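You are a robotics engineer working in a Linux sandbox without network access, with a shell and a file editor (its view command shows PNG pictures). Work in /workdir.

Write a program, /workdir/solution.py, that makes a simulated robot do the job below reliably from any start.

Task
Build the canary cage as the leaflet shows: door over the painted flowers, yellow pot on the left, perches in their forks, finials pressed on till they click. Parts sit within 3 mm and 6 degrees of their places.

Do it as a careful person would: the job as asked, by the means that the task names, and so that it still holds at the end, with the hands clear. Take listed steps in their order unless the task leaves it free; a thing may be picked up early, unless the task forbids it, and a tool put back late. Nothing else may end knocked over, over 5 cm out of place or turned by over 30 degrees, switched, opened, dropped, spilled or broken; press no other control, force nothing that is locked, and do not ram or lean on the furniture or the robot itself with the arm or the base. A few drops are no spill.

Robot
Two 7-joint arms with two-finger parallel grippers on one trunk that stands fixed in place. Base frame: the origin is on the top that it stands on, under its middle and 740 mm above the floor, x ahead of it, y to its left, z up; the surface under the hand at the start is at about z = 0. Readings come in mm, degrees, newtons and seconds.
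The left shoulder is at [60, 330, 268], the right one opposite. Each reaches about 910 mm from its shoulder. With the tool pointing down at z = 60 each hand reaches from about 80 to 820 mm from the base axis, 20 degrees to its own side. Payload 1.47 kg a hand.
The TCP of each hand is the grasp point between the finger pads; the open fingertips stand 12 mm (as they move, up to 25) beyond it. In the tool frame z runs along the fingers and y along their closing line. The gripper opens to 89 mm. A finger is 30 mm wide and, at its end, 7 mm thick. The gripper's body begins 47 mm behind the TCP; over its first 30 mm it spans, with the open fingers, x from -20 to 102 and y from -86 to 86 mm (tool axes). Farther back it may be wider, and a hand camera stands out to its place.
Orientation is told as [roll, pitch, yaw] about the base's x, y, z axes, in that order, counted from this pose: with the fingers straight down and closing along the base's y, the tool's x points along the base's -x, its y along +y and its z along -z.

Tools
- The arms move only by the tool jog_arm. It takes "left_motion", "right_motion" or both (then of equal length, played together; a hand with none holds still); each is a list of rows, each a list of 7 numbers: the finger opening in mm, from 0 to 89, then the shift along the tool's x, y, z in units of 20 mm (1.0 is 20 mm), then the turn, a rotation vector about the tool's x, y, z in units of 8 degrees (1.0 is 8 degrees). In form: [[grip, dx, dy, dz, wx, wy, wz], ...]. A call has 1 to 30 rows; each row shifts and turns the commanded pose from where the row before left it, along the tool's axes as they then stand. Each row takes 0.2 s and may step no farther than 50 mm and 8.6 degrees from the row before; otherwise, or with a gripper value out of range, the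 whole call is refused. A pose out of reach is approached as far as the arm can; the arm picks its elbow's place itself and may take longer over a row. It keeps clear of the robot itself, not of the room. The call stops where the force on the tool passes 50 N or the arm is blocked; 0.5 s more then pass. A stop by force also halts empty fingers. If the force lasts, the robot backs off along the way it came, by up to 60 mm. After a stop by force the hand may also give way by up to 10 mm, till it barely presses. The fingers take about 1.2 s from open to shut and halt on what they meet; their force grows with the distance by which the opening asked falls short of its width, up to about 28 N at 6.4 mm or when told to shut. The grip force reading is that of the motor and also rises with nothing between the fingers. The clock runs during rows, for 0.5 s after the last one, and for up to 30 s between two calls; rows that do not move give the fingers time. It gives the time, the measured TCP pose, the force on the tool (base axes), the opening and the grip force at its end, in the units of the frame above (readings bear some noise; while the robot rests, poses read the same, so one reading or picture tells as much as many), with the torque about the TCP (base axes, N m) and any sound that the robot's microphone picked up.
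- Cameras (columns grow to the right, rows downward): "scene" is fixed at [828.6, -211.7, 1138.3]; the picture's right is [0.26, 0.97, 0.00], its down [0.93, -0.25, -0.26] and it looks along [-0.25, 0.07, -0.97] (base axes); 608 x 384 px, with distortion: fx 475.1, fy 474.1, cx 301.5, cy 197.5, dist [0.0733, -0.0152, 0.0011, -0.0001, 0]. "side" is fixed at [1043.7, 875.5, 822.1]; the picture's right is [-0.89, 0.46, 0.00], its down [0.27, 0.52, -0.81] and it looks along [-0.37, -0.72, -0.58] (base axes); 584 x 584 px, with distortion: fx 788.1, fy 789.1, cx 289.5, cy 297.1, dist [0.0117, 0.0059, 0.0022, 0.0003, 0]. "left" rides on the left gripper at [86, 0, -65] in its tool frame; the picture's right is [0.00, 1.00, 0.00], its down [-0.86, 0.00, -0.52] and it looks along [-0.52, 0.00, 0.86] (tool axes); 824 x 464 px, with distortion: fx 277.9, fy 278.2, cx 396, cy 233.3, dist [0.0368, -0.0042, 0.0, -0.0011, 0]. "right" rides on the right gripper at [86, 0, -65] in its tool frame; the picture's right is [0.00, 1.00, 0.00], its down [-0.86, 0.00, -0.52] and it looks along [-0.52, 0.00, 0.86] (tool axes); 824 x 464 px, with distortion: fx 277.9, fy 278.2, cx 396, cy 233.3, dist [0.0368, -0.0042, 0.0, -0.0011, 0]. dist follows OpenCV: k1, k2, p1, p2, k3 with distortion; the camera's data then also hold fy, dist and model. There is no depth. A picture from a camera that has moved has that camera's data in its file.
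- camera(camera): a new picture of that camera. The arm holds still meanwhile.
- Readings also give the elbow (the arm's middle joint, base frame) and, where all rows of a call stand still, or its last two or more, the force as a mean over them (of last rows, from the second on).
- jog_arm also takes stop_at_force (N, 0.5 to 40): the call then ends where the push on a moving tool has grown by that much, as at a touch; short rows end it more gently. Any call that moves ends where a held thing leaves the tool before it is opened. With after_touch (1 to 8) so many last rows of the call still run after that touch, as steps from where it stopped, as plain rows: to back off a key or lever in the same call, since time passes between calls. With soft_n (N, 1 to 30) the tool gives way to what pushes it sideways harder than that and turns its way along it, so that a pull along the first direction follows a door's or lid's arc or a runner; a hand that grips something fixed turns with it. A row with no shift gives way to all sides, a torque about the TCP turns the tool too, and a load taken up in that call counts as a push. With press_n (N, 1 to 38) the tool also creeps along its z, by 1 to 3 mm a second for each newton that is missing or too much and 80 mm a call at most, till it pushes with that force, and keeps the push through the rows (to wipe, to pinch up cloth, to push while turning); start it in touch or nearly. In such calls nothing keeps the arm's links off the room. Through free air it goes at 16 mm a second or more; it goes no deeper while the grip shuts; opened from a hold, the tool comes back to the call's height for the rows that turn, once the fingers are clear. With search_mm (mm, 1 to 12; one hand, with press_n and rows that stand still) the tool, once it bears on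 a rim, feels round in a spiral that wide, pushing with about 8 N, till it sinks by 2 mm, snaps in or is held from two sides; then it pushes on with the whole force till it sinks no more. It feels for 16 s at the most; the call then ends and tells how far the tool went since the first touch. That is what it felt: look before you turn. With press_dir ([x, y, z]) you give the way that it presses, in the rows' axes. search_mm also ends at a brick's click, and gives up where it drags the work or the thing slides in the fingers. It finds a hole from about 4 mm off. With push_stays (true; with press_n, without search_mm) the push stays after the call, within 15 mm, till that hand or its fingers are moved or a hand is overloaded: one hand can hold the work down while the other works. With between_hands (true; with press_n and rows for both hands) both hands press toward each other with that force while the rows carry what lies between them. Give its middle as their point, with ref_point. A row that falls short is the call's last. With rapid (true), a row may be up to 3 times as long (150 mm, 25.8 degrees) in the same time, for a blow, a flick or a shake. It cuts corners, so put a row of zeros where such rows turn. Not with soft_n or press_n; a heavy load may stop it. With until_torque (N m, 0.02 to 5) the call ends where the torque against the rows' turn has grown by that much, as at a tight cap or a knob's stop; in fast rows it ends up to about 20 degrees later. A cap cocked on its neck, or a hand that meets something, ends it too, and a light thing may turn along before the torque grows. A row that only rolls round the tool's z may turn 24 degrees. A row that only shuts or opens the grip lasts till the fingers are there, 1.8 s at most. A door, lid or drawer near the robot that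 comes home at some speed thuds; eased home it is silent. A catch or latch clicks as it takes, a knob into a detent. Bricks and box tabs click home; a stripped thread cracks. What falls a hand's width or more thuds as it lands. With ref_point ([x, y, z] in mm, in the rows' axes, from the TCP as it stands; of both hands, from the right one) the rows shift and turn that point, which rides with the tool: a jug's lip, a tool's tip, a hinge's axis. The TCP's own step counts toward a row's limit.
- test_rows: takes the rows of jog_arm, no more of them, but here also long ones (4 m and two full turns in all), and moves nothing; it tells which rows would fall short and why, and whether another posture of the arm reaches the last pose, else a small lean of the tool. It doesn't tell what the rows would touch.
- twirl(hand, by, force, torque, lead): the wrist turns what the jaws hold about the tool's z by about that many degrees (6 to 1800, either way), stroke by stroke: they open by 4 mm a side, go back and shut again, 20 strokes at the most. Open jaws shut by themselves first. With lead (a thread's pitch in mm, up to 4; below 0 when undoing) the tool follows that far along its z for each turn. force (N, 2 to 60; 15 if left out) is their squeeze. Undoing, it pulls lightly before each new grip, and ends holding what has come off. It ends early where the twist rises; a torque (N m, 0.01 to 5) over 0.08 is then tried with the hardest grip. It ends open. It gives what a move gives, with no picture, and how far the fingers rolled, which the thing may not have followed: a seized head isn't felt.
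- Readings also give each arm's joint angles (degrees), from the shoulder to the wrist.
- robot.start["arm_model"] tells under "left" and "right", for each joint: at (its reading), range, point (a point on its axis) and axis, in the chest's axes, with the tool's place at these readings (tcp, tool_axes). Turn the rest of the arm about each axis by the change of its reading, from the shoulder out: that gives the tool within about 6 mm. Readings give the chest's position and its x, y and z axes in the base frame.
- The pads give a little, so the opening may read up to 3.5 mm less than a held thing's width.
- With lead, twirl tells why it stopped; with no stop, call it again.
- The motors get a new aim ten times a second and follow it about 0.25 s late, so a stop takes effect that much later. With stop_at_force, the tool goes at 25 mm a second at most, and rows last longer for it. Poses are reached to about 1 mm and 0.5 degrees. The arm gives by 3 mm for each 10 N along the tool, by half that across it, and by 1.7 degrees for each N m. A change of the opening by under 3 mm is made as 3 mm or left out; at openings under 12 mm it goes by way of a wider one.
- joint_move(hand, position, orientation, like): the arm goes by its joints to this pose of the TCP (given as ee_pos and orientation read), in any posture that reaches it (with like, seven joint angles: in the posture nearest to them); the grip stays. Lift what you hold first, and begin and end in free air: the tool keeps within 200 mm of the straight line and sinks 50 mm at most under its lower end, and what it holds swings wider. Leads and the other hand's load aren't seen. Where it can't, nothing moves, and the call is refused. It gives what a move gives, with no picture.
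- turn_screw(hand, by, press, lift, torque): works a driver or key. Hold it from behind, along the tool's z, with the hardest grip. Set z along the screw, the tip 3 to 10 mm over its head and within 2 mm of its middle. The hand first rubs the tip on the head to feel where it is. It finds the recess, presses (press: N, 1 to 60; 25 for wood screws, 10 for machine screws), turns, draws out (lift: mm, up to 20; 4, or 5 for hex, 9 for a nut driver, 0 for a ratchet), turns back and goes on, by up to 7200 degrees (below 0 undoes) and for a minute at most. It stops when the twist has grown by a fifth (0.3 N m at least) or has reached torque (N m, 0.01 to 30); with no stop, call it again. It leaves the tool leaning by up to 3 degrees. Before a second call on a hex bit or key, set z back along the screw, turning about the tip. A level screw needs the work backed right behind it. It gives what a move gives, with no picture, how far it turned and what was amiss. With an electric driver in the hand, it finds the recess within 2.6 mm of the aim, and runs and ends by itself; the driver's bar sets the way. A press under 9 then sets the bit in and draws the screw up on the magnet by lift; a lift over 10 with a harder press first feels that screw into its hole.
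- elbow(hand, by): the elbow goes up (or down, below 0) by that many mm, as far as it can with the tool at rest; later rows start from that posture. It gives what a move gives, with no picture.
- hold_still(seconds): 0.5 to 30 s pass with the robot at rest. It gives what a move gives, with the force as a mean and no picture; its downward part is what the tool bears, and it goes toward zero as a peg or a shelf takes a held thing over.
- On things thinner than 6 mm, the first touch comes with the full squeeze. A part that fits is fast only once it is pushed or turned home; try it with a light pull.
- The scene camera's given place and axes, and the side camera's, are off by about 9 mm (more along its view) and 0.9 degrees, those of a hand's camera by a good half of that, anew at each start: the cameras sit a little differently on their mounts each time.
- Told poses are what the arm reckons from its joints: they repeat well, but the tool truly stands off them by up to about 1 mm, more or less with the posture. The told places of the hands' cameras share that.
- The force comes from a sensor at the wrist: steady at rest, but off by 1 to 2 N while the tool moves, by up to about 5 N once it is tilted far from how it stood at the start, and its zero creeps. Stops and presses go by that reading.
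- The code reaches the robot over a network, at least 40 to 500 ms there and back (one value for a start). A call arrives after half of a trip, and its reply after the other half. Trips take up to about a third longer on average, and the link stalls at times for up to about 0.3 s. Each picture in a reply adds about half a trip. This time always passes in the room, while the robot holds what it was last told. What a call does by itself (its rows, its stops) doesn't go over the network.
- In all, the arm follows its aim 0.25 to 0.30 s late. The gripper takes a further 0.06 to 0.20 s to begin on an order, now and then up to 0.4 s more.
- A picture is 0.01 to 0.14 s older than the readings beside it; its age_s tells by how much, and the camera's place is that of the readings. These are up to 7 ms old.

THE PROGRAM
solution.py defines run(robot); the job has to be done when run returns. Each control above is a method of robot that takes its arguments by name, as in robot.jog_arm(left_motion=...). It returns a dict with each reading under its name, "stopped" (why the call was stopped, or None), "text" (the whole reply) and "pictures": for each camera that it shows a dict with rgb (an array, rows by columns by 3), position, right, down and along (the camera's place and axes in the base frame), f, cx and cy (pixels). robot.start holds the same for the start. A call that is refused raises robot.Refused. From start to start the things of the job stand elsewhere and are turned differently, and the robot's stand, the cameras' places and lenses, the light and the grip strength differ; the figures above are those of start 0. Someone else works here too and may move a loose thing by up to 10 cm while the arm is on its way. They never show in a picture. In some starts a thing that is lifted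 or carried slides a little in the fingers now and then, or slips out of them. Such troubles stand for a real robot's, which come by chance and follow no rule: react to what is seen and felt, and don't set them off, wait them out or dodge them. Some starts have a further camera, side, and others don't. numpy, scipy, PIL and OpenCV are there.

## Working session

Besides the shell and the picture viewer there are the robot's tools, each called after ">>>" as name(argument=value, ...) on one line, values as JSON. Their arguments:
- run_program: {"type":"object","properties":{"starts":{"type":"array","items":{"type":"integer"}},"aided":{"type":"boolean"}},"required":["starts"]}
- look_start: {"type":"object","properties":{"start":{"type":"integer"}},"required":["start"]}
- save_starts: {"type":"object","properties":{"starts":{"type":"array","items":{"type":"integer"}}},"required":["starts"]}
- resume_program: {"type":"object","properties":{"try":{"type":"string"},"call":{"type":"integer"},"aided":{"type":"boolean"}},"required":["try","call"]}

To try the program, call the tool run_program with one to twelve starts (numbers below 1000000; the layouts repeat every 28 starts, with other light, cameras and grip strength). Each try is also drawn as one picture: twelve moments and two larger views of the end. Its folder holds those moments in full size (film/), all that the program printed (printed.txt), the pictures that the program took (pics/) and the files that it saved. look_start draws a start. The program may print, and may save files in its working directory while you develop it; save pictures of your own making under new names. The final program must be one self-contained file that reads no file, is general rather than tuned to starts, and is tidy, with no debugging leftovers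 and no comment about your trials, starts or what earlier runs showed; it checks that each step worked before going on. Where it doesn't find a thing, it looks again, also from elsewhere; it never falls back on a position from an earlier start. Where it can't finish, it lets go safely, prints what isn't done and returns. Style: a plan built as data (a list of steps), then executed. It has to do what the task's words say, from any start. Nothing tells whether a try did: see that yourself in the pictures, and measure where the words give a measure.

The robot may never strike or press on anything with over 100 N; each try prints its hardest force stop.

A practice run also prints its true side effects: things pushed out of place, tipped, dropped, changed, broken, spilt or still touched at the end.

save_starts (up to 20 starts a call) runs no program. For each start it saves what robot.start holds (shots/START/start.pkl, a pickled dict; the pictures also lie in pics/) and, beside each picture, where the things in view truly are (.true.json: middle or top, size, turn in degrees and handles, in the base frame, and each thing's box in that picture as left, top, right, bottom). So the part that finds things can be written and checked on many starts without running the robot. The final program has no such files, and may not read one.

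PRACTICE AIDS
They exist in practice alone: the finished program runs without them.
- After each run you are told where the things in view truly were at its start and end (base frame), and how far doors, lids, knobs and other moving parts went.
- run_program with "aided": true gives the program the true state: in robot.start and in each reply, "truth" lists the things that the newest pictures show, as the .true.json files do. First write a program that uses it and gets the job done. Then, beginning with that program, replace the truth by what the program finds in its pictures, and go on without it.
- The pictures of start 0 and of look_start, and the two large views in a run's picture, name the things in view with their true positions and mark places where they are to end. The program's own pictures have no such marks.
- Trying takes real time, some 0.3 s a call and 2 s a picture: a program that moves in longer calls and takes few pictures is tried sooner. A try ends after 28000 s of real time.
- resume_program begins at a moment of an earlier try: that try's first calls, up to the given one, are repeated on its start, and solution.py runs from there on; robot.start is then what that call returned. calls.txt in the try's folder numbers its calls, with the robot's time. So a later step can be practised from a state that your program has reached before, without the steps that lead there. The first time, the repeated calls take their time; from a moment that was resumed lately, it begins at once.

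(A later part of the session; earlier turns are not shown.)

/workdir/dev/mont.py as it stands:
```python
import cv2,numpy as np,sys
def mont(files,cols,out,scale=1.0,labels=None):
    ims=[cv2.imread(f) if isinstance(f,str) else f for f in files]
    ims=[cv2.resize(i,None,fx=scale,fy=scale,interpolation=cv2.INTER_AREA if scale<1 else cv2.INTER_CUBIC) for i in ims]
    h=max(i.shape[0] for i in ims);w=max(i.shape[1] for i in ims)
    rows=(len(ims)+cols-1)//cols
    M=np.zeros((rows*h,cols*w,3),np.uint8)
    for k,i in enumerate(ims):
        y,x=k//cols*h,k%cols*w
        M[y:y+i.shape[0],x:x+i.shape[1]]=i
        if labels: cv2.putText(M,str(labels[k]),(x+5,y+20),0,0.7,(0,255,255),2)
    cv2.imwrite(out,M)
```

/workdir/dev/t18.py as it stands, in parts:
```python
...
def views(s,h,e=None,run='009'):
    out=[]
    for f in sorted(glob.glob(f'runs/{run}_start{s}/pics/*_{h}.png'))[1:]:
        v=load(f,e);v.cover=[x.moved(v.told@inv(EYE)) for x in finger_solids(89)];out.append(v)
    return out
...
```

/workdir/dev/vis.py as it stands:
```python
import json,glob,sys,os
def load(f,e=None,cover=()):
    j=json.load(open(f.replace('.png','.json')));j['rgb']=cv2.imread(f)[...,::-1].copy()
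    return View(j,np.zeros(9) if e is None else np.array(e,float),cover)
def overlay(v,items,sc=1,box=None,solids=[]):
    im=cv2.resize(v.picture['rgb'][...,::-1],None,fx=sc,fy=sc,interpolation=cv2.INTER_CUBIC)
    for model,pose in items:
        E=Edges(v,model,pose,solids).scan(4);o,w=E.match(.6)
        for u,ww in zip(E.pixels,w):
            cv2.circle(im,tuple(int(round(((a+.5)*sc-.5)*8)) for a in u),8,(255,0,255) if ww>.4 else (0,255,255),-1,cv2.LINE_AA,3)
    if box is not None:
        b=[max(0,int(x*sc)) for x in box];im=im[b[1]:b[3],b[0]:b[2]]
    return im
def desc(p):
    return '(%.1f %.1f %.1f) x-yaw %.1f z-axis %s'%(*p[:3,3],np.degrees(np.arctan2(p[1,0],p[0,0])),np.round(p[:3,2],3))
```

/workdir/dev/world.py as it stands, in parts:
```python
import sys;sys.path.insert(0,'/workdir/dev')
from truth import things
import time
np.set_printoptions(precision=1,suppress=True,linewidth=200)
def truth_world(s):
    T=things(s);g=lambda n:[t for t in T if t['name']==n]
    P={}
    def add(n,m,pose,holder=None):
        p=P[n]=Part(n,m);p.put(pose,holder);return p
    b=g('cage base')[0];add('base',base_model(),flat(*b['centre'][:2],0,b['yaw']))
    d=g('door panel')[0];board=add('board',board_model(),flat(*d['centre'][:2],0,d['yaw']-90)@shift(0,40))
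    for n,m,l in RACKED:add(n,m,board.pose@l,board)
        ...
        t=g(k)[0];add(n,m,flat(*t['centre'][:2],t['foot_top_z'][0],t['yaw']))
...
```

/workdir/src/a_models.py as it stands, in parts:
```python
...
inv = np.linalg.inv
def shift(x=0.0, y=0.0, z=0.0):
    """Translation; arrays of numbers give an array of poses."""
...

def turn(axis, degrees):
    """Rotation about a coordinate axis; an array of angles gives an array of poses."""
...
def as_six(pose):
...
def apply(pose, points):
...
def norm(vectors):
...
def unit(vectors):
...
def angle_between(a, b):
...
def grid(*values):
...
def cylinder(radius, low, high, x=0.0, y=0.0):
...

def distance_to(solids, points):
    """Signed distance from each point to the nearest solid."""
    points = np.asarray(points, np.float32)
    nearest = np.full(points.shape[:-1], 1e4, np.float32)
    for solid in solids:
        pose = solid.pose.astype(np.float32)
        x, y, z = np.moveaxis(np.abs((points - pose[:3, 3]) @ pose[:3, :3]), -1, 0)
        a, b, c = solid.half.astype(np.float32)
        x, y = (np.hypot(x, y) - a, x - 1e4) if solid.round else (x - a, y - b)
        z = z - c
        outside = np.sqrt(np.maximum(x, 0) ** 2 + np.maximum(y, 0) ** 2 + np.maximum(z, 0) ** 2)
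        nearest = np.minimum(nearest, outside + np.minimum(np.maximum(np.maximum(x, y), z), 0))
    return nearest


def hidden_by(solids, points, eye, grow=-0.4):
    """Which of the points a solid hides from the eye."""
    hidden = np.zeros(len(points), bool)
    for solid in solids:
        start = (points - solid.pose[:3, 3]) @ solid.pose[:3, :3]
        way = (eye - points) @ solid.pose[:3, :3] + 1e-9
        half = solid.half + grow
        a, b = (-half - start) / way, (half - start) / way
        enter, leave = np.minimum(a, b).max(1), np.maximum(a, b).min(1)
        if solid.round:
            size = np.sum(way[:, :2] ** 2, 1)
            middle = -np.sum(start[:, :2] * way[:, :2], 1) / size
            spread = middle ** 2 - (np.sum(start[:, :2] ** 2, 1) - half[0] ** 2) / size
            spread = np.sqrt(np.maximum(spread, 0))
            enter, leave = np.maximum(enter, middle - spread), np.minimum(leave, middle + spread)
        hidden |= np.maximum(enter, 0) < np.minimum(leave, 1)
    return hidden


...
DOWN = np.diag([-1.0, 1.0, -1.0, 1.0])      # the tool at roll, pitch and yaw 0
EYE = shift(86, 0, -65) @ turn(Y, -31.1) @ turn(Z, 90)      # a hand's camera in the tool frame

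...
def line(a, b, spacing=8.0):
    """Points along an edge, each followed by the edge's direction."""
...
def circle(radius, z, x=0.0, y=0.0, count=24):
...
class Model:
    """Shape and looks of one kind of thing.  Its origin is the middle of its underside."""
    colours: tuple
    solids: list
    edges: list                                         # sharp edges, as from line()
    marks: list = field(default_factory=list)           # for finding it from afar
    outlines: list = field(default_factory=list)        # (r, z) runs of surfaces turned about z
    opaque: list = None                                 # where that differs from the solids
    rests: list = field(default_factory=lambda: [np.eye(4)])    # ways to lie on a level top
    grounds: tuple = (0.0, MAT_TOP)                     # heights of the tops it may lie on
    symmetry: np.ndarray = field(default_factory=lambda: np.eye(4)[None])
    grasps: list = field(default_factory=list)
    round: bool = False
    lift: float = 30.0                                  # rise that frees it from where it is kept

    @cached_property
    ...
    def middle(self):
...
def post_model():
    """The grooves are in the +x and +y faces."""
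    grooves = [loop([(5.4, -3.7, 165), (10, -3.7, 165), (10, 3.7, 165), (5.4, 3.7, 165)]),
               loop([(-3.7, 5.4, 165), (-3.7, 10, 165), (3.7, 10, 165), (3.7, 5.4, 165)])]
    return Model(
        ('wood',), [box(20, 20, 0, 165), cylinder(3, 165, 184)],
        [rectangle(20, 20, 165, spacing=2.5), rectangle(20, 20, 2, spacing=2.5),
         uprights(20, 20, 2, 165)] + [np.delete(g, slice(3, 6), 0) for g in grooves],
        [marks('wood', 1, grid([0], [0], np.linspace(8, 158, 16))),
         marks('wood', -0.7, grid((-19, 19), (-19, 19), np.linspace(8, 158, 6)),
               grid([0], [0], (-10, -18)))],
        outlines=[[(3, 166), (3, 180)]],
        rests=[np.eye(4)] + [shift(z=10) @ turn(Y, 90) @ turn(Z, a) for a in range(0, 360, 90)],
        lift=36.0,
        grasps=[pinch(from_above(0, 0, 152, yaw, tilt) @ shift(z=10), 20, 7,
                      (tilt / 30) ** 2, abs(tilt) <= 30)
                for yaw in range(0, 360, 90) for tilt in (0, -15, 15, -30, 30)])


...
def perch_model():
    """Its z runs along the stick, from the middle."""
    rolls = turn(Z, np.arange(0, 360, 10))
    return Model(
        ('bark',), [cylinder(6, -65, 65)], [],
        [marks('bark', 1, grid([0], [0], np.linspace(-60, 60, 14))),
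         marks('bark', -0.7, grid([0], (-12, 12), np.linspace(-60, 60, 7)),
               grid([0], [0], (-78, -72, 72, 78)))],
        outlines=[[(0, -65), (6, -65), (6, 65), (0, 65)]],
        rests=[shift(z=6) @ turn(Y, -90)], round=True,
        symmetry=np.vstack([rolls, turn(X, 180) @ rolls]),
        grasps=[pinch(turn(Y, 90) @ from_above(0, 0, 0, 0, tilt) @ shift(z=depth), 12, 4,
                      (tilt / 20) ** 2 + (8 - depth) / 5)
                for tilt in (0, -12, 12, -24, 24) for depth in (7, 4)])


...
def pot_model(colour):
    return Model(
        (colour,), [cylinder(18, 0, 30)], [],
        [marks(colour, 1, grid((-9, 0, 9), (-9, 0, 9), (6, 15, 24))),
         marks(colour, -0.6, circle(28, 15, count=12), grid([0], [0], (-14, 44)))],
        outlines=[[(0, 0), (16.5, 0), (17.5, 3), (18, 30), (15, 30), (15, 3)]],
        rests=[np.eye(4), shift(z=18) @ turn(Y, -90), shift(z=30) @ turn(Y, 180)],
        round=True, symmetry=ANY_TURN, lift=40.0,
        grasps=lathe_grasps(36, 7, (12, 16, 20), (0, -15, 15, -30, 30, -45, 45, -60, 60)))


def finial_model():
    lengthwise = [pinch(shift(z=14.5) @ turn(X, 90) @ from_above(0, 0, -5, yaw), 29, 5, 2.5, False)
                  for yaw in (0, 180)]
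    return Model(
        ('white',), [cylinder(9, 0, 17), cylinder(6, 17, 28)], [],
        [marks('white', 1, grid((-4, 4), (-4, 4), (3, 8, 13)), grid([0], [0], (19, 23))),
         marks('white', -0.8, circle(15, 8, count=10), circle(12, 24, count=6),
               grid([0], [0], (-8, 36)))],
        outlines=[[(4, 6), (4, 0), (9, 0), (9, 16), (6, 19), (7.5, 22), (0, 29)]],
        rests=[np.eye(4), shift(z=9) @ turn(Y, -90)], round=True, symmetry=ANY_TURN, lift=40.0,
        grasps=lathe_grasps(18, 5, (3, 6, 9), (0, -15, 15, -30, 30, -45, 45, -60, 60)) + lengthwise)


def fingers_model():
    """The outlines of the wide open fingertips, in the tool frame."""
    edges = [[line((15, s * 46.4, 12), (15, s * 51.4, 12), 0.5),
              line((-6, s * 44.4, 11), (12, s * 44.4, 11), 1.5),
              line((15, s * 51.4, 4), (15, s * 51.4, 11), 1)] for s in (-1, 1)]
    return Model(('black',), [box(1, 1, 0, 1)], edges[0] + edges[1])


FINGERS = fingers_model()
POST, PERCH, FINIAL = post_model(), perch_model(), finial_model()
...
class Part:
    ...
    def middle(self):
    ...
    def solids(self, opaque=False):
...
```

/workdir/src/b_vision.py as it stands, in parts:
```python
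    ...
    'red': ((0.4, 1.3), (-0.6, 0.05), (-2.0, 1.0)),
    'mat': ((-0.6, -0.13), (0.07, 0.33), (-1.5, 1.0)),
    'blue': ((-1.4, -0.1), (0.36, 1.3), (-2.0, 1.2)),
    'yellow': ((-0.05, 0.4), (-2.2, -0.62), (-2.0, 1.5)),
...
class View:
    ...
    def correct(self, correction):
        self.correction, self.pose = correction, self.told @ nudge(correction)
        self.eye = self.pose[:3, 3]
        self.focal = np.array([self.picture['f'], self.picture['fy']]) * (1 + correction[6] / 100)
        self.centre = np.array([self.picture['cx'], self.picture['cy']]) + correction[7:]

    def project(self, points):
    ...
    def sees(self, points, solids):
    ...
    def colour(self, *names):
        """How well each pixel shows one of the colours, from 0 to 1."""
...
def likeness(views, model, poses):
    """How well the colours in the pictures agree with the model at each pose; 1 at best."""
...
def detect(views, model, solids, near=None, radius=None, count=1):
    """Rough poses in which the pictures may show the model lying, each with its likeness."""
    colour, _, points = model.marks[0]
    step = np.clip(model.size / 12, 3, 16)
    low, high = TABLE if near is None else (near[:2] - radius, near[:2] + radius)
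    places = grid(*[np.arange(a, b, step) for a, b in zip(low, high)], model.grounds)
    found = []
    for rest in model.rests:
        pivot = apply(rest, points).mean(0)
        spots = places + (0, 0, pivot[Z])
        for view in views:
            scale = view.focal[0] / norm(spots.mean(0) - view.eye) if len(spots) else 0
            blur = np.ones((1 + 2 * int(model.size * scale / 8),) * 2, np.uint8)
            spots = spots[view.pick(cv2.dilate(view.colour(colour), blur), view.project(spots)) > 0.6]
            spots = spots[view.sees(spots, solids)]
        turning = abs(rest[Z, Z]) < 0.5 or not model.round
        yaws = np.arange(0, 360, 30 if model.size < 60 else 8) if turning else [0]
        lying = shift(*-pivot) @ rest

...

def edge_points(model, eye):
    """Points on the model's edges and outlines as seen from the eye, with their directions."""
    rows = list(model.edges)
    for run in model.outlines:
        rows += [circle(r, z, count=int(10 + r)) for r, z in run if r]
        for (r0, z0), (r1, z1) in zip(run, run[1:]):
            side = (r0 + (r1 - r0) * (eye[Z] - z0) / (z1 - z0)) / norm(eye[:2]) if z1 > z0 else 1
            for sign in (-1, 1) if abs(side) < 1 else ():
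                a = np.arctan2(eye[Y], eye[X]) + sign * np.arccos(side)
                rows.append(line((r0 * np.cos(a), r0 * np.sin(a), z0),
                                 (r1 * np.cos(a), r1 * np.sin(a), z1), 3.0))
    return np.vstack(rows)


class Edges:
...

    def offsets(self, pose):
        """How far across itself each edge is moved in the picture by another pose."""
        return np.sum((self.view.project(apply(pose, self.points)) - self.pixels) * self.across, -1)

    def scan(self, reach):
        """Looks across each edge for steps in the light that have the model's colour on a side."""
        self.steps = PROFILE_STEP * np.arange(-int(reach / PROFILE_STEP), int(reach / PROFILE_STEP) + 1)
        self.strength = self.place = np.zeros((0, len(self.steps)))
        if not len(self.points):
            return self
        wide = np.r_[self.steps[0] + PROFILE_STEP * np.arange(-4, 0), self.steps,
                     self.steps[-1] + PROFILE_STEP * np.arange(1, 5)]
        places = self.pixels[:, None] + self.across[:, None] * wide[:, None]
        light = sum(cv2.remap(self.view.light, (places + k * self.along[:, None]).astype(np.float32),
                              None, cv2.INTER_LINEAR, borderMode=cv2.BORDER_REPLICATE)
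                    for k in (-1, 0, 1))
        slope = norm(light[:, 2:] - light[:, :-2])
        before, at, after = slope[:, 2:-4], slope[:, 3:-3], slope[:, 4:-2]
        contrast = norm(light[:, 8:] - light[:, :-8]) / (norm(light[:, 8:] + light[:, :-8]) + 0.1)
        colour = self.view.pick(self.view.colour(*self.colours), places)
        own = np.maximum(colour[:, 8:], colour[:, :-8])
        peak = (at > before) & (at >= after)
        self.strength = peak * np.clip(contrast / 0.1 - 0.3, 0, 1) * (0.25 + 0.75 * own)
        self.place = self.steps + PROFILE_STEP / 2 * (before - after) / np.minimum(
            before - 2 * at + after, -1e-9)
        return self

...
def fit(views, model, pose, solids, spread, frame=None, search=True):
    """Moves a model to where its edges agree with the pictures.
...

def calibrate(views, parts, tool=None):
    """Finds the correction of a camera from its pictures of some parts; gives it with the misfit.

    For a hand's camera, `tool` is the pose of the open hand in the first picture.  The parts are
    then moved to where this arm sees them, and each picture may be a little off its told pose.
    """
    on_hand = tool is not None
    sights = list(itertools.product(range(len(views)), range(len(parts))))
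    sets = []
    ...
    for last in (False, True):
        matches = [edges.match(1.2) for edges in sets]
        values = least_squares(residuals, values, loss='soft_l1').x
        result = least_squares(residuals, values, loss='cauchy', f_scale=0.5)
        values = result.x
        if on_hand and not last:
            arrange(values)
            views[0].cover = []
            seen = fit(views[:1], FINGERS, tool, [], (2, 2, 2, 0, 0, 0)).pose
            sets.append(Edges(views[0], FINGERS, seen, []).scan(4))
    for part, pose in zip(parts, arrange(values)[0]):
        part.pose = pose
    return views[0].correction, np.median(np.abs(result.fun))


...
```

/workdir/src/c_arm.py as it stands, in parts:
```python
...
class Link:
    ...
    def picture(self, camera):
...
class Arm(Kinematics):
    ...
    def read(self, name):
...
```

```bash
cd /workdir && python - <<'E'
p='/workdir/src/a_models.py';s=open(p).read()
a=s.index("    edges = [[line((15, s");b=s.index("FINGERS = ")
s=s[:a]+'''    edges = [line((13.1, s * 47, 12), (13.1, s * 52, 12), 0.5) for s in (-1, 1)]
    edges += [line((-6, s * 44.95, 11), (11, s * 44.95, 11), 1.5) for s in (-1, 1)]
    return Model(('black',), [], edges)


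'''+s[b:]
s=s.replace("turn(Y, -31.1)","turn(Y, -31.15)")
open(p,'w').write(s)
p='/workdir/src/b_vision.py';s=open(p).read()
s=s.replace("self.picture['cy']]) + correction[7:]","self.picture['cy']]) - 0.4 + correction[7:]")
s=s.replace("(2, 2, 2, 0, 0, 0)).pose","(2, 2, 2, 0, 0, 0), tool).pose")
open(p,'w').write(s)
E
cat > dev/t21.py <<'E'
__name__='x'
exec(open('dev/t18.py').read())
import pickle
C={}
for s in(0,1,2,3,7,9,12,21,25,26,28,33):
  for h in('left','right'):
    P=truth_world(s%28);B=P['base'];t=B.pose;vs=views(s,h)[:5];T=vs[0].told@inv(EYE);t0=time.time()
    e,err=calibrate(vs,[B],T);C[s,h]=e;print(s,h,e,'%.2f'%err,as_six(inv(t)@B.pose)[[0,1,5]],'%.1fs'%(time.time()-t0))
pickle.dump(C,open('dev/cal9.pkl','wb'))
E
python dev/t21.py | cut -c1-130 | head -8
cat > dev/t22.py <<'E'
__name__='x'
exec(open('dev/t18.py').read())
import pickle
C=pickle.load(open('dev/cal9.pkl','rb'));ims=[]
for s in(1,33,3,12):
    v=views(s,'right',C[s,'right'])[-1];P=truth_world(s%28)
    for sc,p in detect([v],FINIAL,[],P['finial 1'].middle,70,4)[:12]:
        pass
    m=Model(**{**FINIAL.__dict__,'grounds':(14,)}) if 0 else FINIAL
    FINIAL.grounds=(14.,)
    R=[(fit([v],FINIAL,p,[],(2,2,.3,2,2,12)),sc) for sc,p in detect([v],FINIAL,[],P['finial 1'].middle,70,4)]
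    R.sort(key=lambda r:-r[0].support-r[1]);keep=[]
    for r,sc in R:
        c=apply(r.pose,FINIAL.middle[None])[0]
        if all(norm(c-k)>14 for k in keep) and len(keep)<4:
            keep.append(c);u=v.project(c[None])[0];print(s,desc(r.pose),'%.2f %.2f'%(sc,r.support))
            ims.append(overlay(v,[(FINIAL,r.pose)],6,(*(u-36),*(u+36))))
mont(ims,4,'v/m0.png')
E
python dev/t22.py
```

```text
0 left [-0.6  -1.63  4.35 -0.23  0.27 -0.32  0.08 -0.05 -0.31] 0.11 [-0.28  0.45 -0.52] 1.3s
0 right [ 2.14  3.53 -4.58 -0.36 -0.03 -0.08  0.24 -0.    0.65] 0.10 [ 0.57 -0.86 -0.3 ] 1.4s
1 left [-5.27  2.2  -6.49  0.32  0.01  0.24  0.37  0.13  0.18] 0.15 [ 0.61 -0.18  0.41] 1.3s
1 right [ 1.4  -3.03 -2.68 -0.05 -0.05  0.21  0.31  0.04  0.41] 0.12 [-0.2   2.76  0.28] 1.2s
2 left [ -2.95   2.04 -11.38   0.36   0.25  -0.49   0.27   0.15  -0.17] 0.12 [-0.78 -1.07  0.03] 1.3s
2 right [ 4.03  6.26 -3.29 -0.21 -0.27  0.   -0.19  0.28 -0.15] 0.12 [0.56 0.04 0.08] 1.4s
3 left [-6.    2.42  2.14 -0.35 -0.47  0.52  0.13  0.3   0.1 ] 0.11 [-0.83  0.12 -0.45] 1.2s
3 right [-3.74 -4.33  0.12 -0.01 -0.34 -0.18  0.12 -0.03 -0.11] 0.11 [ 0.45 -1.22 -0.43] 1.4s
1 (863.8 -195.5 23.4) x-yaw -88.7 z-axis [ 0.02 -1.   -0.03] 0.87 0.49
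1 (791.7 -186.3 22.2) x-yaw -133.0 z-axis [0.68 0.73 0.05] 0.82 0.42
1 (853.0 -195.9 23.0) x-yaw 125.3 z-axis [-0.58  0.82 -0.  ] 0.86 0.33
1 (838.6 -140.0 22.8) x-yaw 34.6 z-axis [-0.82 -0.57  0.01] 0.87 0.29
33 (633.9 -601.2 13.9) x-yaw 0.0 z-axis [0.   0.01 1.  ] 0.86 0.36
33 (659.0 -555.2 14.0) x-yaw -0.1 z-axis [0.05 0.03 1.  ] 0.91 0.31
33 (719.4 -609.8 23.2) x-yaw -142.2 z-axis [-0.8  -0.6  -0.01] 0.86 0.15
33 (688.8 -552.0 13.9) x-yaw 0.1 z-axis [-0.03  0.01  1.  ] 0.65 0.32
3 (710.4 -550.4 23.2) x-yaw -136.0 z-axis [-0.73 -0.69 -0.01] 0.90 0.38
3 (657.4 -583.6 13.9) x-yaw 0.2 z-axis [ 0.   -0.01  1.  ] 0.80 0.34
3 (685.8 -613.5 14.0) x-yaw 0.1 z-axis [ 0.01 -0.    1.  ] 0.68 0.24
3 (764.7 -628.9 22.8) x-yaw -60.0 z-axis [-0.5   0.87  0.01] 0.39 0.09
12 (650.5 -571.8 23.5) x-yaw 170.5 z-axis [-0.99  0.16 -0.04] 0.91 0.53
12 (685.3 -551.0 22.8) x-yaw -36.3 z-axis [-0.81  0.59  0.01] 0.90 0.37
12 (590.1 -611.5 23.0) x-yaw 21.3 z-axis [ 0.93  0.36 -0.  ] 0.93 0.31
12 (725.1 -603.7 23.0) x-yaw 79.8 z-axis [ 0.18  0.98 -0.  ] 0.98 0.22
```

View /workdir/v/m0.png

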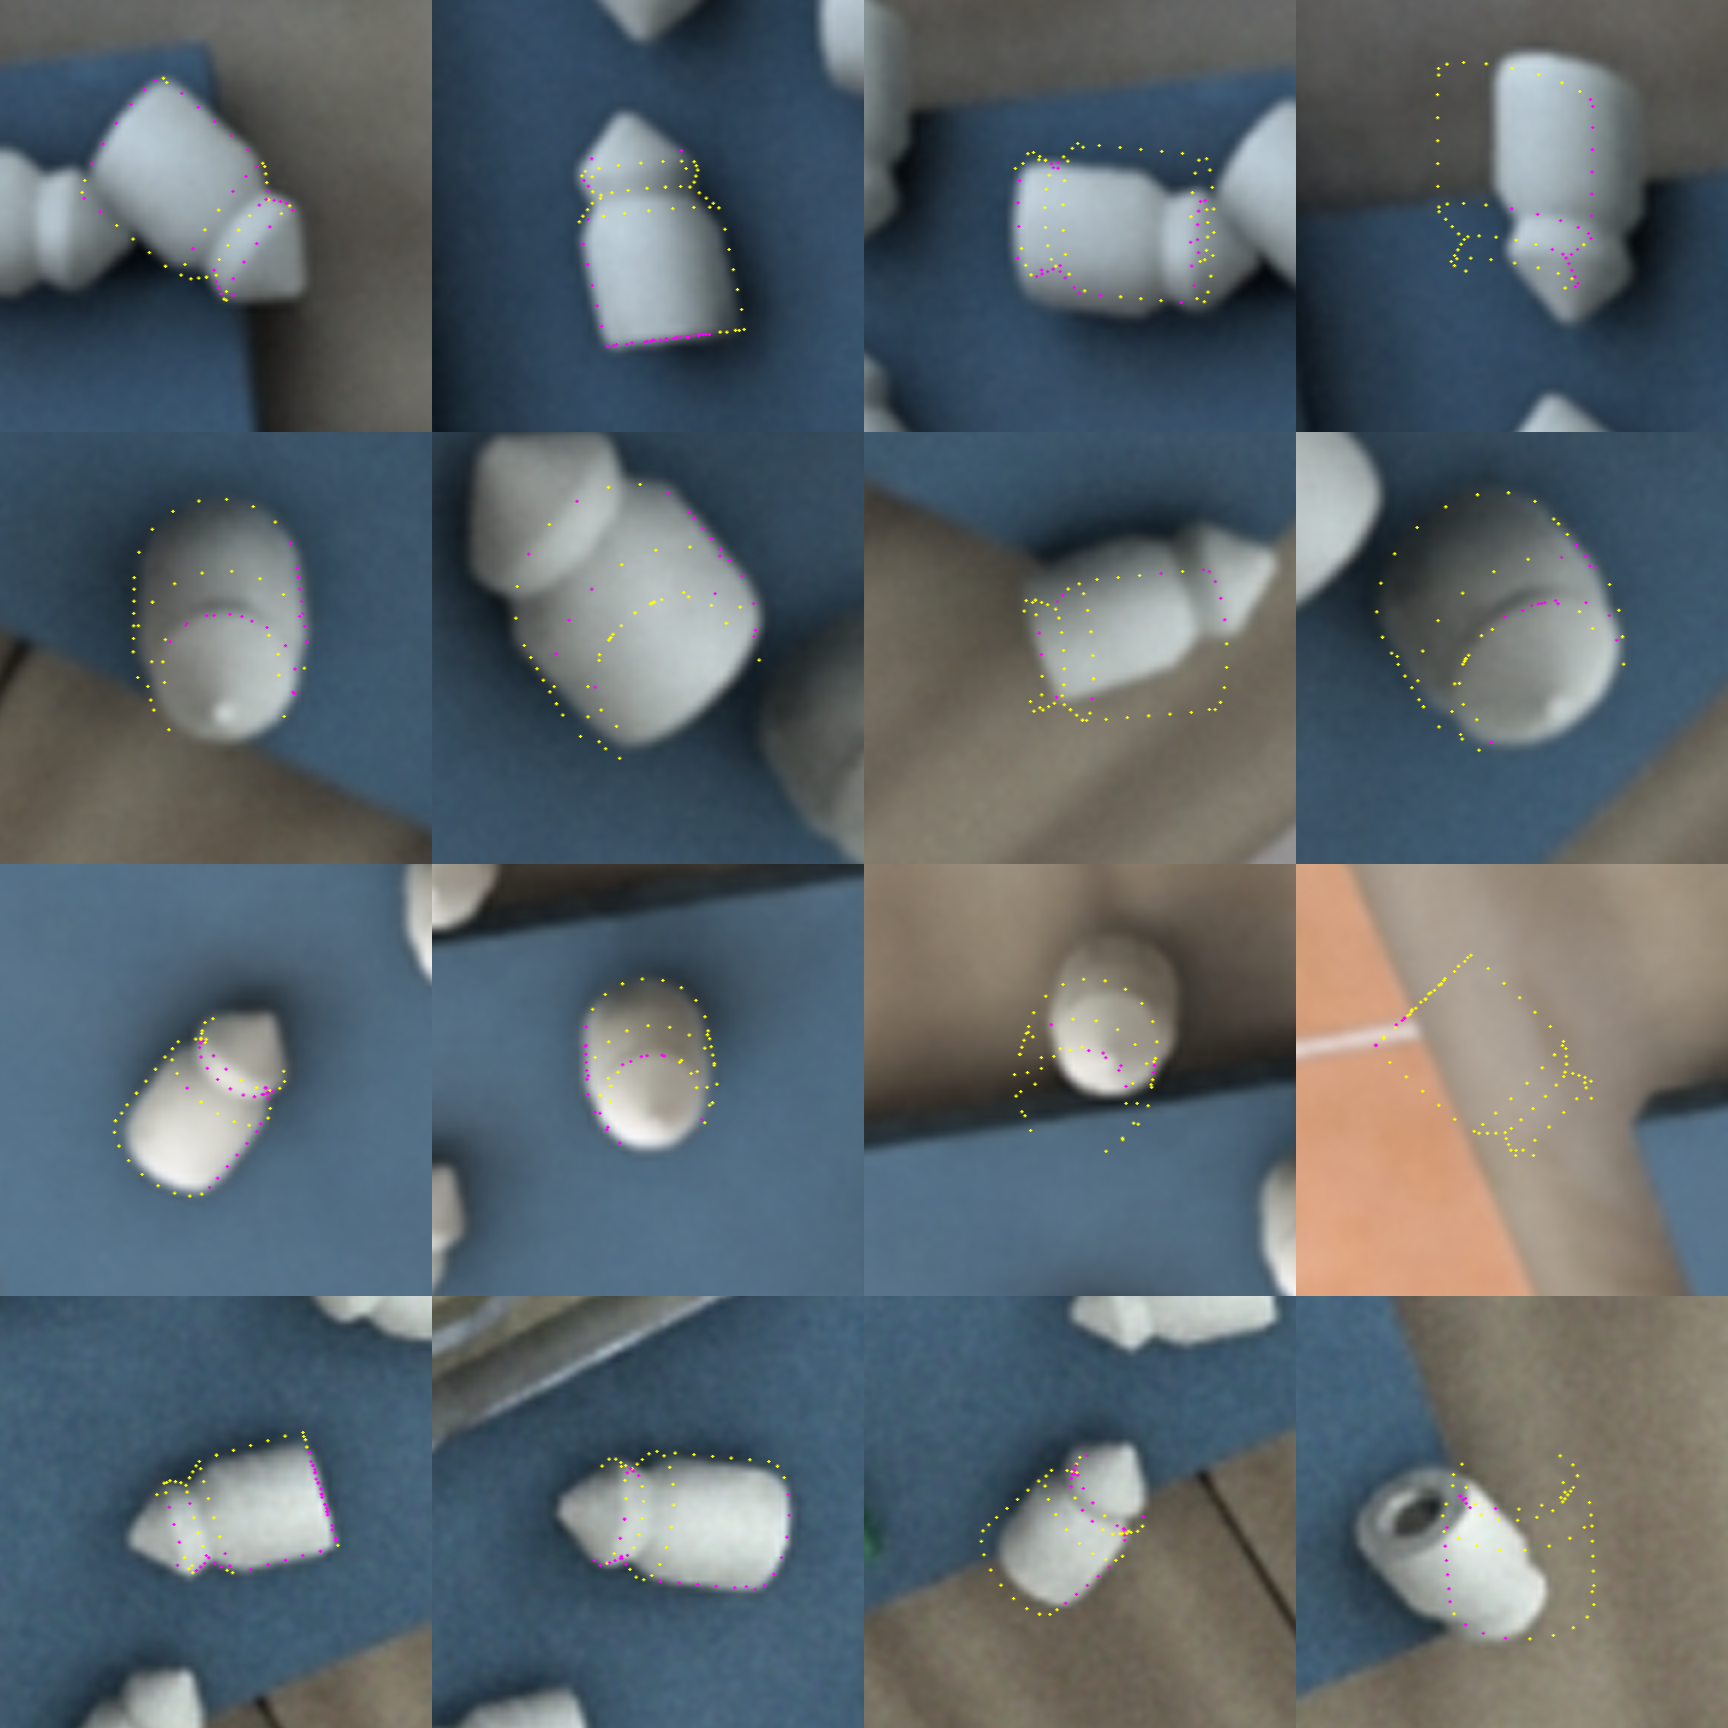

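```bash
cd /workdir && cat > dev/t23.py <<'E'
__name__='x'
exec(open('dev/t18.py').read())
import pickle
C=pickle.load(open('dev/cal9.pkl','rb'));ims=[]
def section(v,o,ax,w,h,sc=14):
    ax=unit(np.array(ax,float));side=unit(np.cross(ax,v.eye-o))
    xs,zs=np.meshgrid(np.arange(-w,w,1/sc),np.arange(h[1],h[0],-1/sc))
    u=v.project(o+xs[...,None]*side+zs[...,None]*ax).astype(np.float32)
    im=cv2.remap(v.picture['rgb'][...,::-1].copy(),u,None,cv2.INTER_CUBIC)
    for x in range(-w,w):
        for z in range(h[0],h[1]):
            if x%2==0 and z%2==0:cv2.circle(im,(int((x+w)*sc),int((h[1]-z)*sc)),2 if x%10==0 and z%10==0 else 1,(0,0,255),-1)
    print('view angle to axis',angle_between(ax,v.eye-o))
    return im
v=views(12,'right',C[12,'right'])[-1];ims.append(section(v,np.array([650.5,-571.8,22.3]),(-.975,.215,0),14,(-4,34)))
v=views(1,'right',C[1,'right'])[-1];ims.append(section(v,np.array([791.7,-186.3,22.3]),(.68,.73,0),14,(-4,34)))
ims.append(section(v,np.array([863.8,-195.5,22.3]),(0.02,-1,0),14,(-4,34)))
v=views(33,'left',C[33,'left'])[-2];ims.append(section(v,np.array([729,320,18.]),(1,-.07,0),22,(-6,38),12))
v=views(9,'left',C[9,'left'])[-2];ims.append(section(v,np.array([769.4,247.2,18.]),(.17,.98,0),22,(-6,38),12))
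mont(ims,3,'v/m0.png')
E
python dev/t23.py
```

```text
view angle to axis 85.78139143003797
view angle to axis 92.94925855719583
view angle to axis 76.70452629684941
view angle to axis 84.5688198830784
view angle to axis 112.19789092031476
```

View /workdir/v/m0.png

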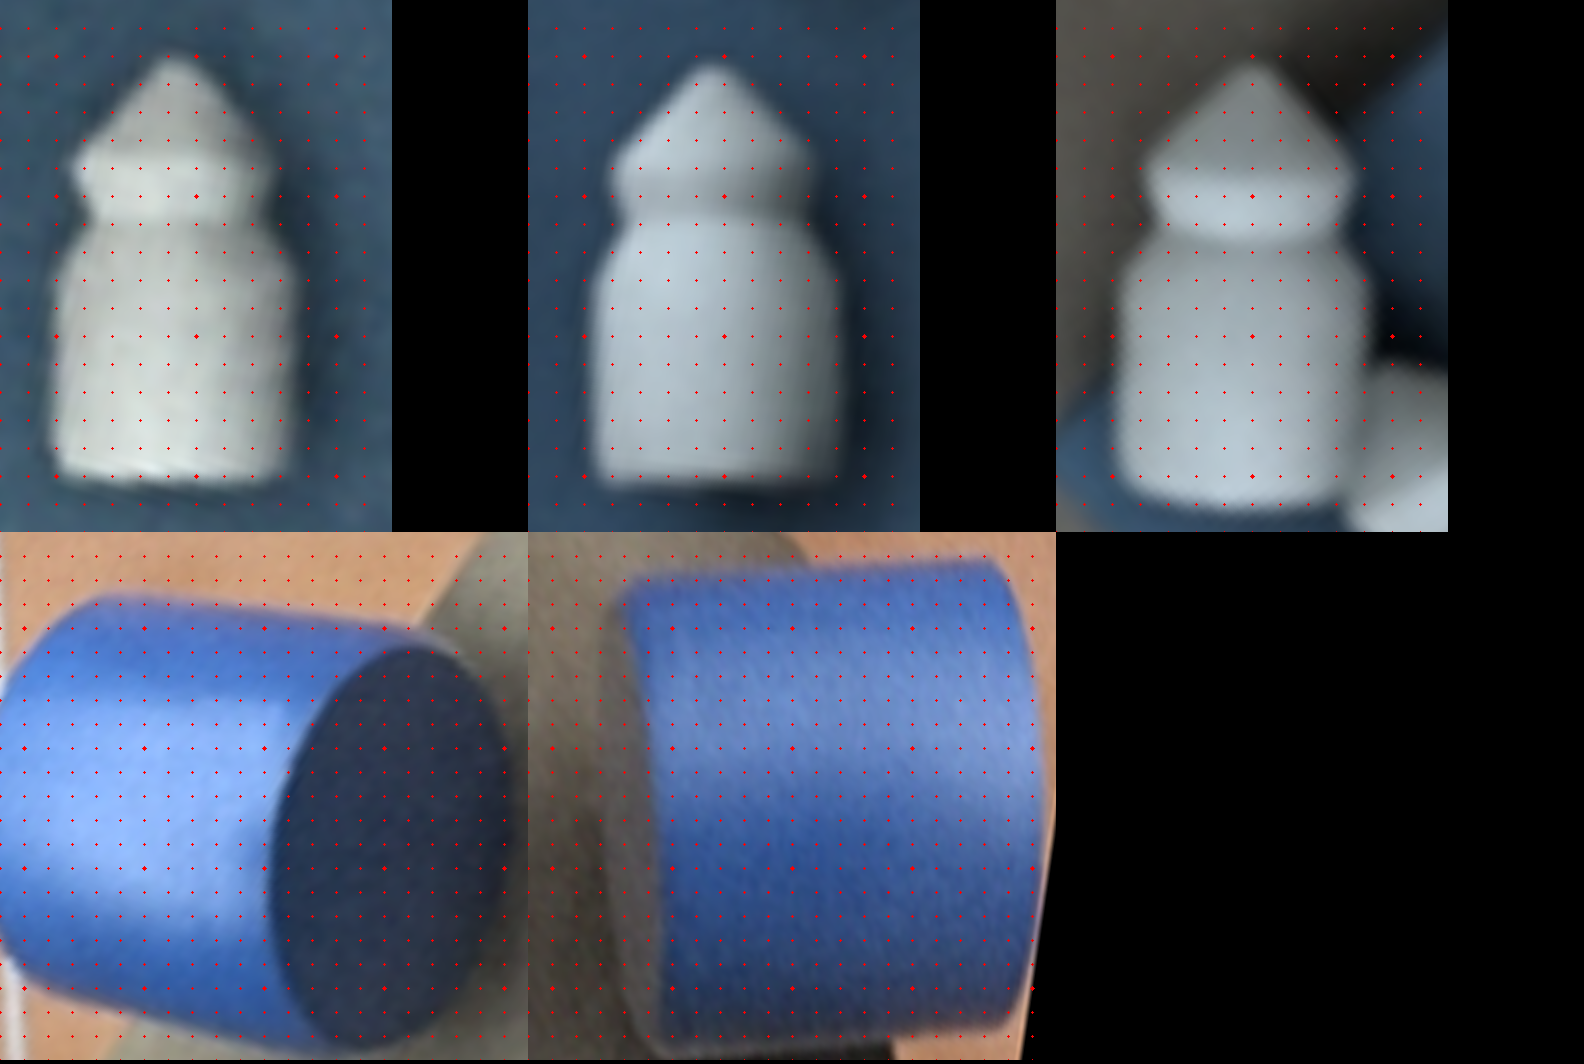

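```bash
cd /workdir && python - <<'E'
p='/workdir/src/a_models.py';s=open(p).read()
s=s.replace("    outlines: list = field(default_factory=list)        # (r, z) runs of surfaces turned about z\n","    profile: tuple = ()                                 # (r, z) points of a surface turned about z\n")
s=s.replace("outlines=[[(3, 166), (3, 180)]],","profile=((3, 166), (3, 180)),")
s=s.replace("""        ('bark',), [cylinder(6, -65, 65)], [],""","""        ('bark',), [cylinder(6, -65, 65)], [circle(6, z, count=16) for z in (-65, 65)],""")
s=s.replace("outlines=[[(0, -65), (6, -65), (6, 65), (0, 65)]],","profile=((6, -65), (6, 65)),")
s=s.replace("        (colour,), [cylinder(18, 0, 30)], [],","        (colour,), [cylinder(18, 0, 30)], [circle(17, 0), circle(18, 30), circle(14.5, 30)],")
s=s.replace("outlines=[[(0, 0), (16.5, 0), (17.5, 3), (18, 30), (15, 30), (15, 3)]],","profile=((17.3, 1), (18, 30)), opaque=slices(((17, 0), (18, 30)), 8),")
s=s.replace("""def finial_model():
""","""def finial_model():
    profile = (8.7, 0), (8.4, 14), (6, 18.3), (7.3, 21.5), (0.6, 29)
""")
s=s.replace("[cylinder(9, 0, 17), cylinder(6, 17, 28)], [],","[cylinder(9, 0, 17), cylinder(6, 17, 28)], [circle(4, 0, count=12)],")
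s=s.replace("outlines=[[(4, 6), (4, 0), (9, 0), (9, 16), (6, 19), (7.5, 22), (0, 29)]],","profile=profile, opaque=slices(profile, 1.5),")
s=s.replace('''def distance_to(''','''def slices(profile, step):
    """Cylinders that make up a surface turned about z."""
    radii, heights = np.array(profile).T
    cuts = np.linspace(heights[0], heights[-1], 2 + int(np.ptp(heights) / step))
    return [cylinder(np.interp((a + b) / 2, heights, radii), a - 0.4, b + 0.4)
            for a, b in zip(cuts, cuts[1:])]


def distance_to(''')
s=s.replace("def hidden_by(solids, points, eye, grow=-0.4):","def hidden_by(solids, points, eye, grow=-0.55):")
open(p,'w').write(s)
p='/workdir/src/b_vision.py';s=open(p).read()
a=s.index("def edge_points");b=s.index("    def offsets(")
s=s[:a]+'''def outline(profile, eye):
    """Points that may lie on the outline of a turned surface, with their directions."""
    rows = [circle(r, z, count=int(4 + 2 * r)) for r, z in profile]
    for (r0, z0), (r1, z1) in zip(profile, profile[1:]):
        side = (r0 + (r1 - r0) * (eye[Z] - z0) / (z1 - z0)) / norm(eye[:2])
        for sign in (-1, 1) if abs(side) < 1 else ():
            a = np.arctan2(eye[Y], eye[X]) + sign * np.arccos(side)
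            rows.append(line((r0 * np.cos(a), r0 * np.sin(a), z0),
                             (r1 * np.cos(a), r1 * np.sin(a), z1), max(1.5, (z1 - z0) / 20)))
    return rows


class Edges:
    """Where a picture should show the edges of a model at a pose, and the edges it has there."""

    def __init__(self, view, model, pose, solids):
        eye, own = apply(inv(pose), view.eye[None])[0], model.opaque or model.solids
        rows = np.vstack(model.edges + outline(model.profile, eye))
        sharp = np.arange(len(rows)) < sum(map(len, model.edges))
        points, rays = rows[:, :3], unit(rows[:, :3] - eye)
        aside = np.cross(rays, rows[:, 3:])
        keep = (norm(aside) > 0.2) & ~hidden_by(own, points, eye)
        keep[keep] = view.sees(apply(pose, points[keep]), solids)
        points, rays, aside = points[keep], rays[keep], unit(aside[keep])
        filled = [hidden_by(own, eye + 9 * (points + 1.2 * sign * aside - eye), eye, 0) for sign in (1, -1)]
        inward = filled[0] * 1 - filled[1]
        keep = sharp[keep] | (inward != 0)
        self.view, self.colours, self.points = view, model.colours, points[keep]
        self.outer = inward[keep] != 0      # on the outline; `across` then points into the model
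        self.pixels = view.project(apply(pose, self.points))
        along = unit(view.project(apply(pose, self.points + np.cross(aside, rays)[keep])) - self.pixels)
        self.along, self.across = along, along[:, ::-1] * (-1, 1) * np.where(inward[keep] < 0, -1, 1)[:, None]

'''+s[b:]
s=s.replace('''        own = np.maximum(colour[:, 8:], colour[:, :-8])
        peak = (at > before) & (at >= after)
        self.strength = peak * np.clip(contrast / 0.1 - 0.3, 0, 1) * (0.25 + 0.75 * own)
''','''        within, beside = colour[:, 8:], colour[:, :-8]
        if 'white' in self.colours:     # in shade it is known only by being brighter than the ground
            brighter = light[:, 8:, 0] > light[:, :-8, 0]
            within, beside = np.maximum(within, 0.6) * brighter, beside * 0.7
        fitting = np.where(self.outer[:, None], within * (1 - 0.6 * beside), np.maximum(within, beside))
        peak = (at > before) & (at >= after)
        self.strength = peak * np.clip(contrast / 0.1 - 0.3, 0, 1) * (0.2 + 0.8 * fitting)
''')
s=s.replace("    'blue': ((-1.4, -0.1), (0.36, 1.3),","    'blue': ((-1.4, -0.1), (0.31, 1.3),").replace("'mat': ((-0.6, -0.13), (0.07, 0.33)","'mat': ((-0.6, -0.13), (0.07, 0.32)")
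s=s.replace('''def calibrate(''','''def recognise(views, model, solids, near, radius):
    """The fits of a loose thing near a place, each with a score; the best comes first."""
    results = []
    for _, rough in detect(views, model, solids, near, radius)[:6]:
        middle = shift(*apply(rough, model.middle[None])[0])
        for pose in (rough, middle @ turn(Z, 180) @ inv(middle) @ rough)[:1 + (abs(rough[Z, Z]) < 0.5)]:
            spin = min(1500 / model.size, 25)
            found = fit(views, model, pose, solids, (4, 4, 0.5, 0.5, 0.5, spin))
            results.append((found.support + likeness(views, model, found.pose) / 2, found))
    return sorted(results, key=lambda item: -item[0])


def calibrate(''')
s=s.replace('''    places = grid(*[np.arange(a, b, step) for a, b in zip(low, high)], model.grounds)
    found = []
    for rest in model.rests:
        pivot = apply(rest, points).mean(0)
        spots = places + (0, 0, pivot[Z])
''','''    places = grid(*[np.arange(a, b, step) for a, b in zip(low, high)], [0])
    found = []
    for rest, ground in itertools.product(model.rests, model.grounds):
        pivot = apply(rest, points).mean(0)
        spots = places + (0, 0, ground + pivot[Z])
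''')
open(p,'w').write(s)
E
cat > dev/t22.py <<'E'
__name__='x'
exec(open('dev/t18.py').read())
import pickle
C=pickle.load(open('dev/cal9.pkl','rb'));ims=[]
for s in map(int,sys.argv[1:]):
    v=views(s,'right',C[s,'right'])[-1];P=truth_world(s%28);keep=[];t0=time.time()
    S=[x for n in('tray','roof') for x in P[n].solids(True)]
    for sc,p in detect([v],FINIAL,S,P['finial 1'].middle,90,4):
        c=apply(p,FINIAL.middle[None])[0];u=v.project(c[None])[0]
        if all(norm(u-k)>18 for k in keep) and len(keep)<4:
            keep.append(u);R=recognise([v],FINIAL,S,c,14);r=R[0][1]
            print(s,desc(r.pose),'%.2f'%r.support,np.array([x[0] for x in R[:5]]))
            ims.append(overlay(v,[(FINIAL,r.pose)],4,(*(u-36),*(u+36))))
    print('%.1fs'%(time.time()-t0))
mont(ims,6,'v/m0.png')
E
python dev/t22.py 1 33 3 12 21 2
```

```text
1 (843.8 -144.7 22.9) x-yaw 34.1 z-axis [-0.83 -0.56  0.  ] 0.66 [0.99 0.51 0.48 0.48 0.46]
1 (864.6 -195.7 22.9) x-yaw -90.2 z-axis [-0.01 -1.   -0.  ] 0.72 [1.1  1.01 0.86 0.77 0.53]
1 (845.1 -186.8 14.0) x-yaw 0.2 z-axis [-0.  0.  1.] 0.47 [0.88 0.74 0.69 0.64 0.57]
1 (791.5 -186.0 22.8) x-yaw -132.5 z-axis [0.68 0.74 0.01] 0.74 [1.1  0.89 0.71 0.68 0.62]
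1.7s
33 (666.4 -556.1 22.6) x-yaw -11.6 z-axis [-0.98  0.2   0.  ] 0.58 [0.97 0.83 0.75 0.72 0.65]
33 (633.8 -600.3 13.9) x-yaw 1.2 z-axis [-0.  0.  1.] 0.63 [0.9  0.7  0.51 0.5  0.49]
33 (712.9 -626.6 9.0) x-yaw 56.6 z-axis [ 0.55  0.83 -0.  ] 0.51 [0.79 0.66 0.56 0.55 0.44]
33 (781.9 -630.3 23.1) x-yaw 152.0 z-axis [-0.88  0.47 -0.  ] 0.28 [0.55 0.55 0.36 0.36 0.32]
1.7s
3 (612.1 -541.0 9.1) x-yaw 99.6 z-axis [-0.17  0.99 -0.  ] 0.62 [1.   0.99 0.96 0.88 0.66]
3 (709.4 -549.9 22.7) x-yaw 46.6 z-axis [-0.69 -0.73  0.  ] 0.68 [1.02 0.99 0.75 0.75 0.73]
3 (657.8 -584.0 13.8) x-yaw 1.8 z-axis [ 0. -0.  1.] 0.71 [0.94 0.77 0.59 0.5  0.42]
3 (682.5 -615.3 -0.1) x-yaw 1.5 z-axis [-0. -0.  1.] 0.67 [0.82 0.37 0.32 0.31 0.31]
1.7s
12 (718.1 -589.9 13.8) x-yaw 0.7 z-axis [-0.  0.  1.] 0.74 [1.08 0.99 0.95 0.95 0.84]
12 (589.2 -626.0 9.1) x-yaw 32.4 z-axis [ 0.84  0.54 -0.  ] 0.68 [1.04 0.94 0.84 0.8  0.58]
12 (646.7 -584.4 9.0) x-yaw 167.2 z-axis [-0.97  0.22 -0.  ] 0.64 [1.04 1.01 0.74 0.68 0.66]
12 (685.1 -552.1 22.7) x-yaw -37.7 z-axis [-0.79  0.61  0.  ] 0.70 [1.09 1.03 0.6  0.59 0.56]
1.7s
21 (701.3 -568.7 22.7) x-yaw -45.2 z-axis [-0.7   0.71  0.  ] 0.79 [1.16 0.77 0.64 0.57 0.55]
21 (787.6 -518.7 8.8) x-yaw -24.9 z-axis [-0.91  0.42  0.  ] 0.63 [0.99 0.78 0.6  0.55 0.49]
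21 (854.8 -450.9 23.0) x-yaw -136.1 z-axis [-0.72 -0.69 -0.  ] 0.63 [0.63 0.63 0.49 0.43 0.22]
21 (787.6 -518.8 8.8) x-yaw -24.9 z-axis [-0.91  0.42  0.  ] 0.63 [0.99 0.79 0.59 0.57 0.49]
1.7s
2 (683.6 -588.1 13.9) x-yaw 1.6 z-axis [-0.  0.  1.] 0.61 [0.96 0.87 0.67 0.62 0.38]
2 (620.7 -564.4 9.1) x-yaw 75.3 z-axis [-0.25 -0.97  0.  ] 0.62 [1.03 1.02 0.85 0.84 0.59]
2 (682.3 -540.5 13.9) x-yaw 0.7 z-axis [0. 0. 1.] 0.70 [1.09 0.94 0.68 0.67 0.39]
2 (603.2 -528.3 22.9) x-yaw -169.6 z-axis [-0.98 -0.18 -0.  ] 0.71 [1.06 1.04 0.86 0.8  0.66]
1.7s
```

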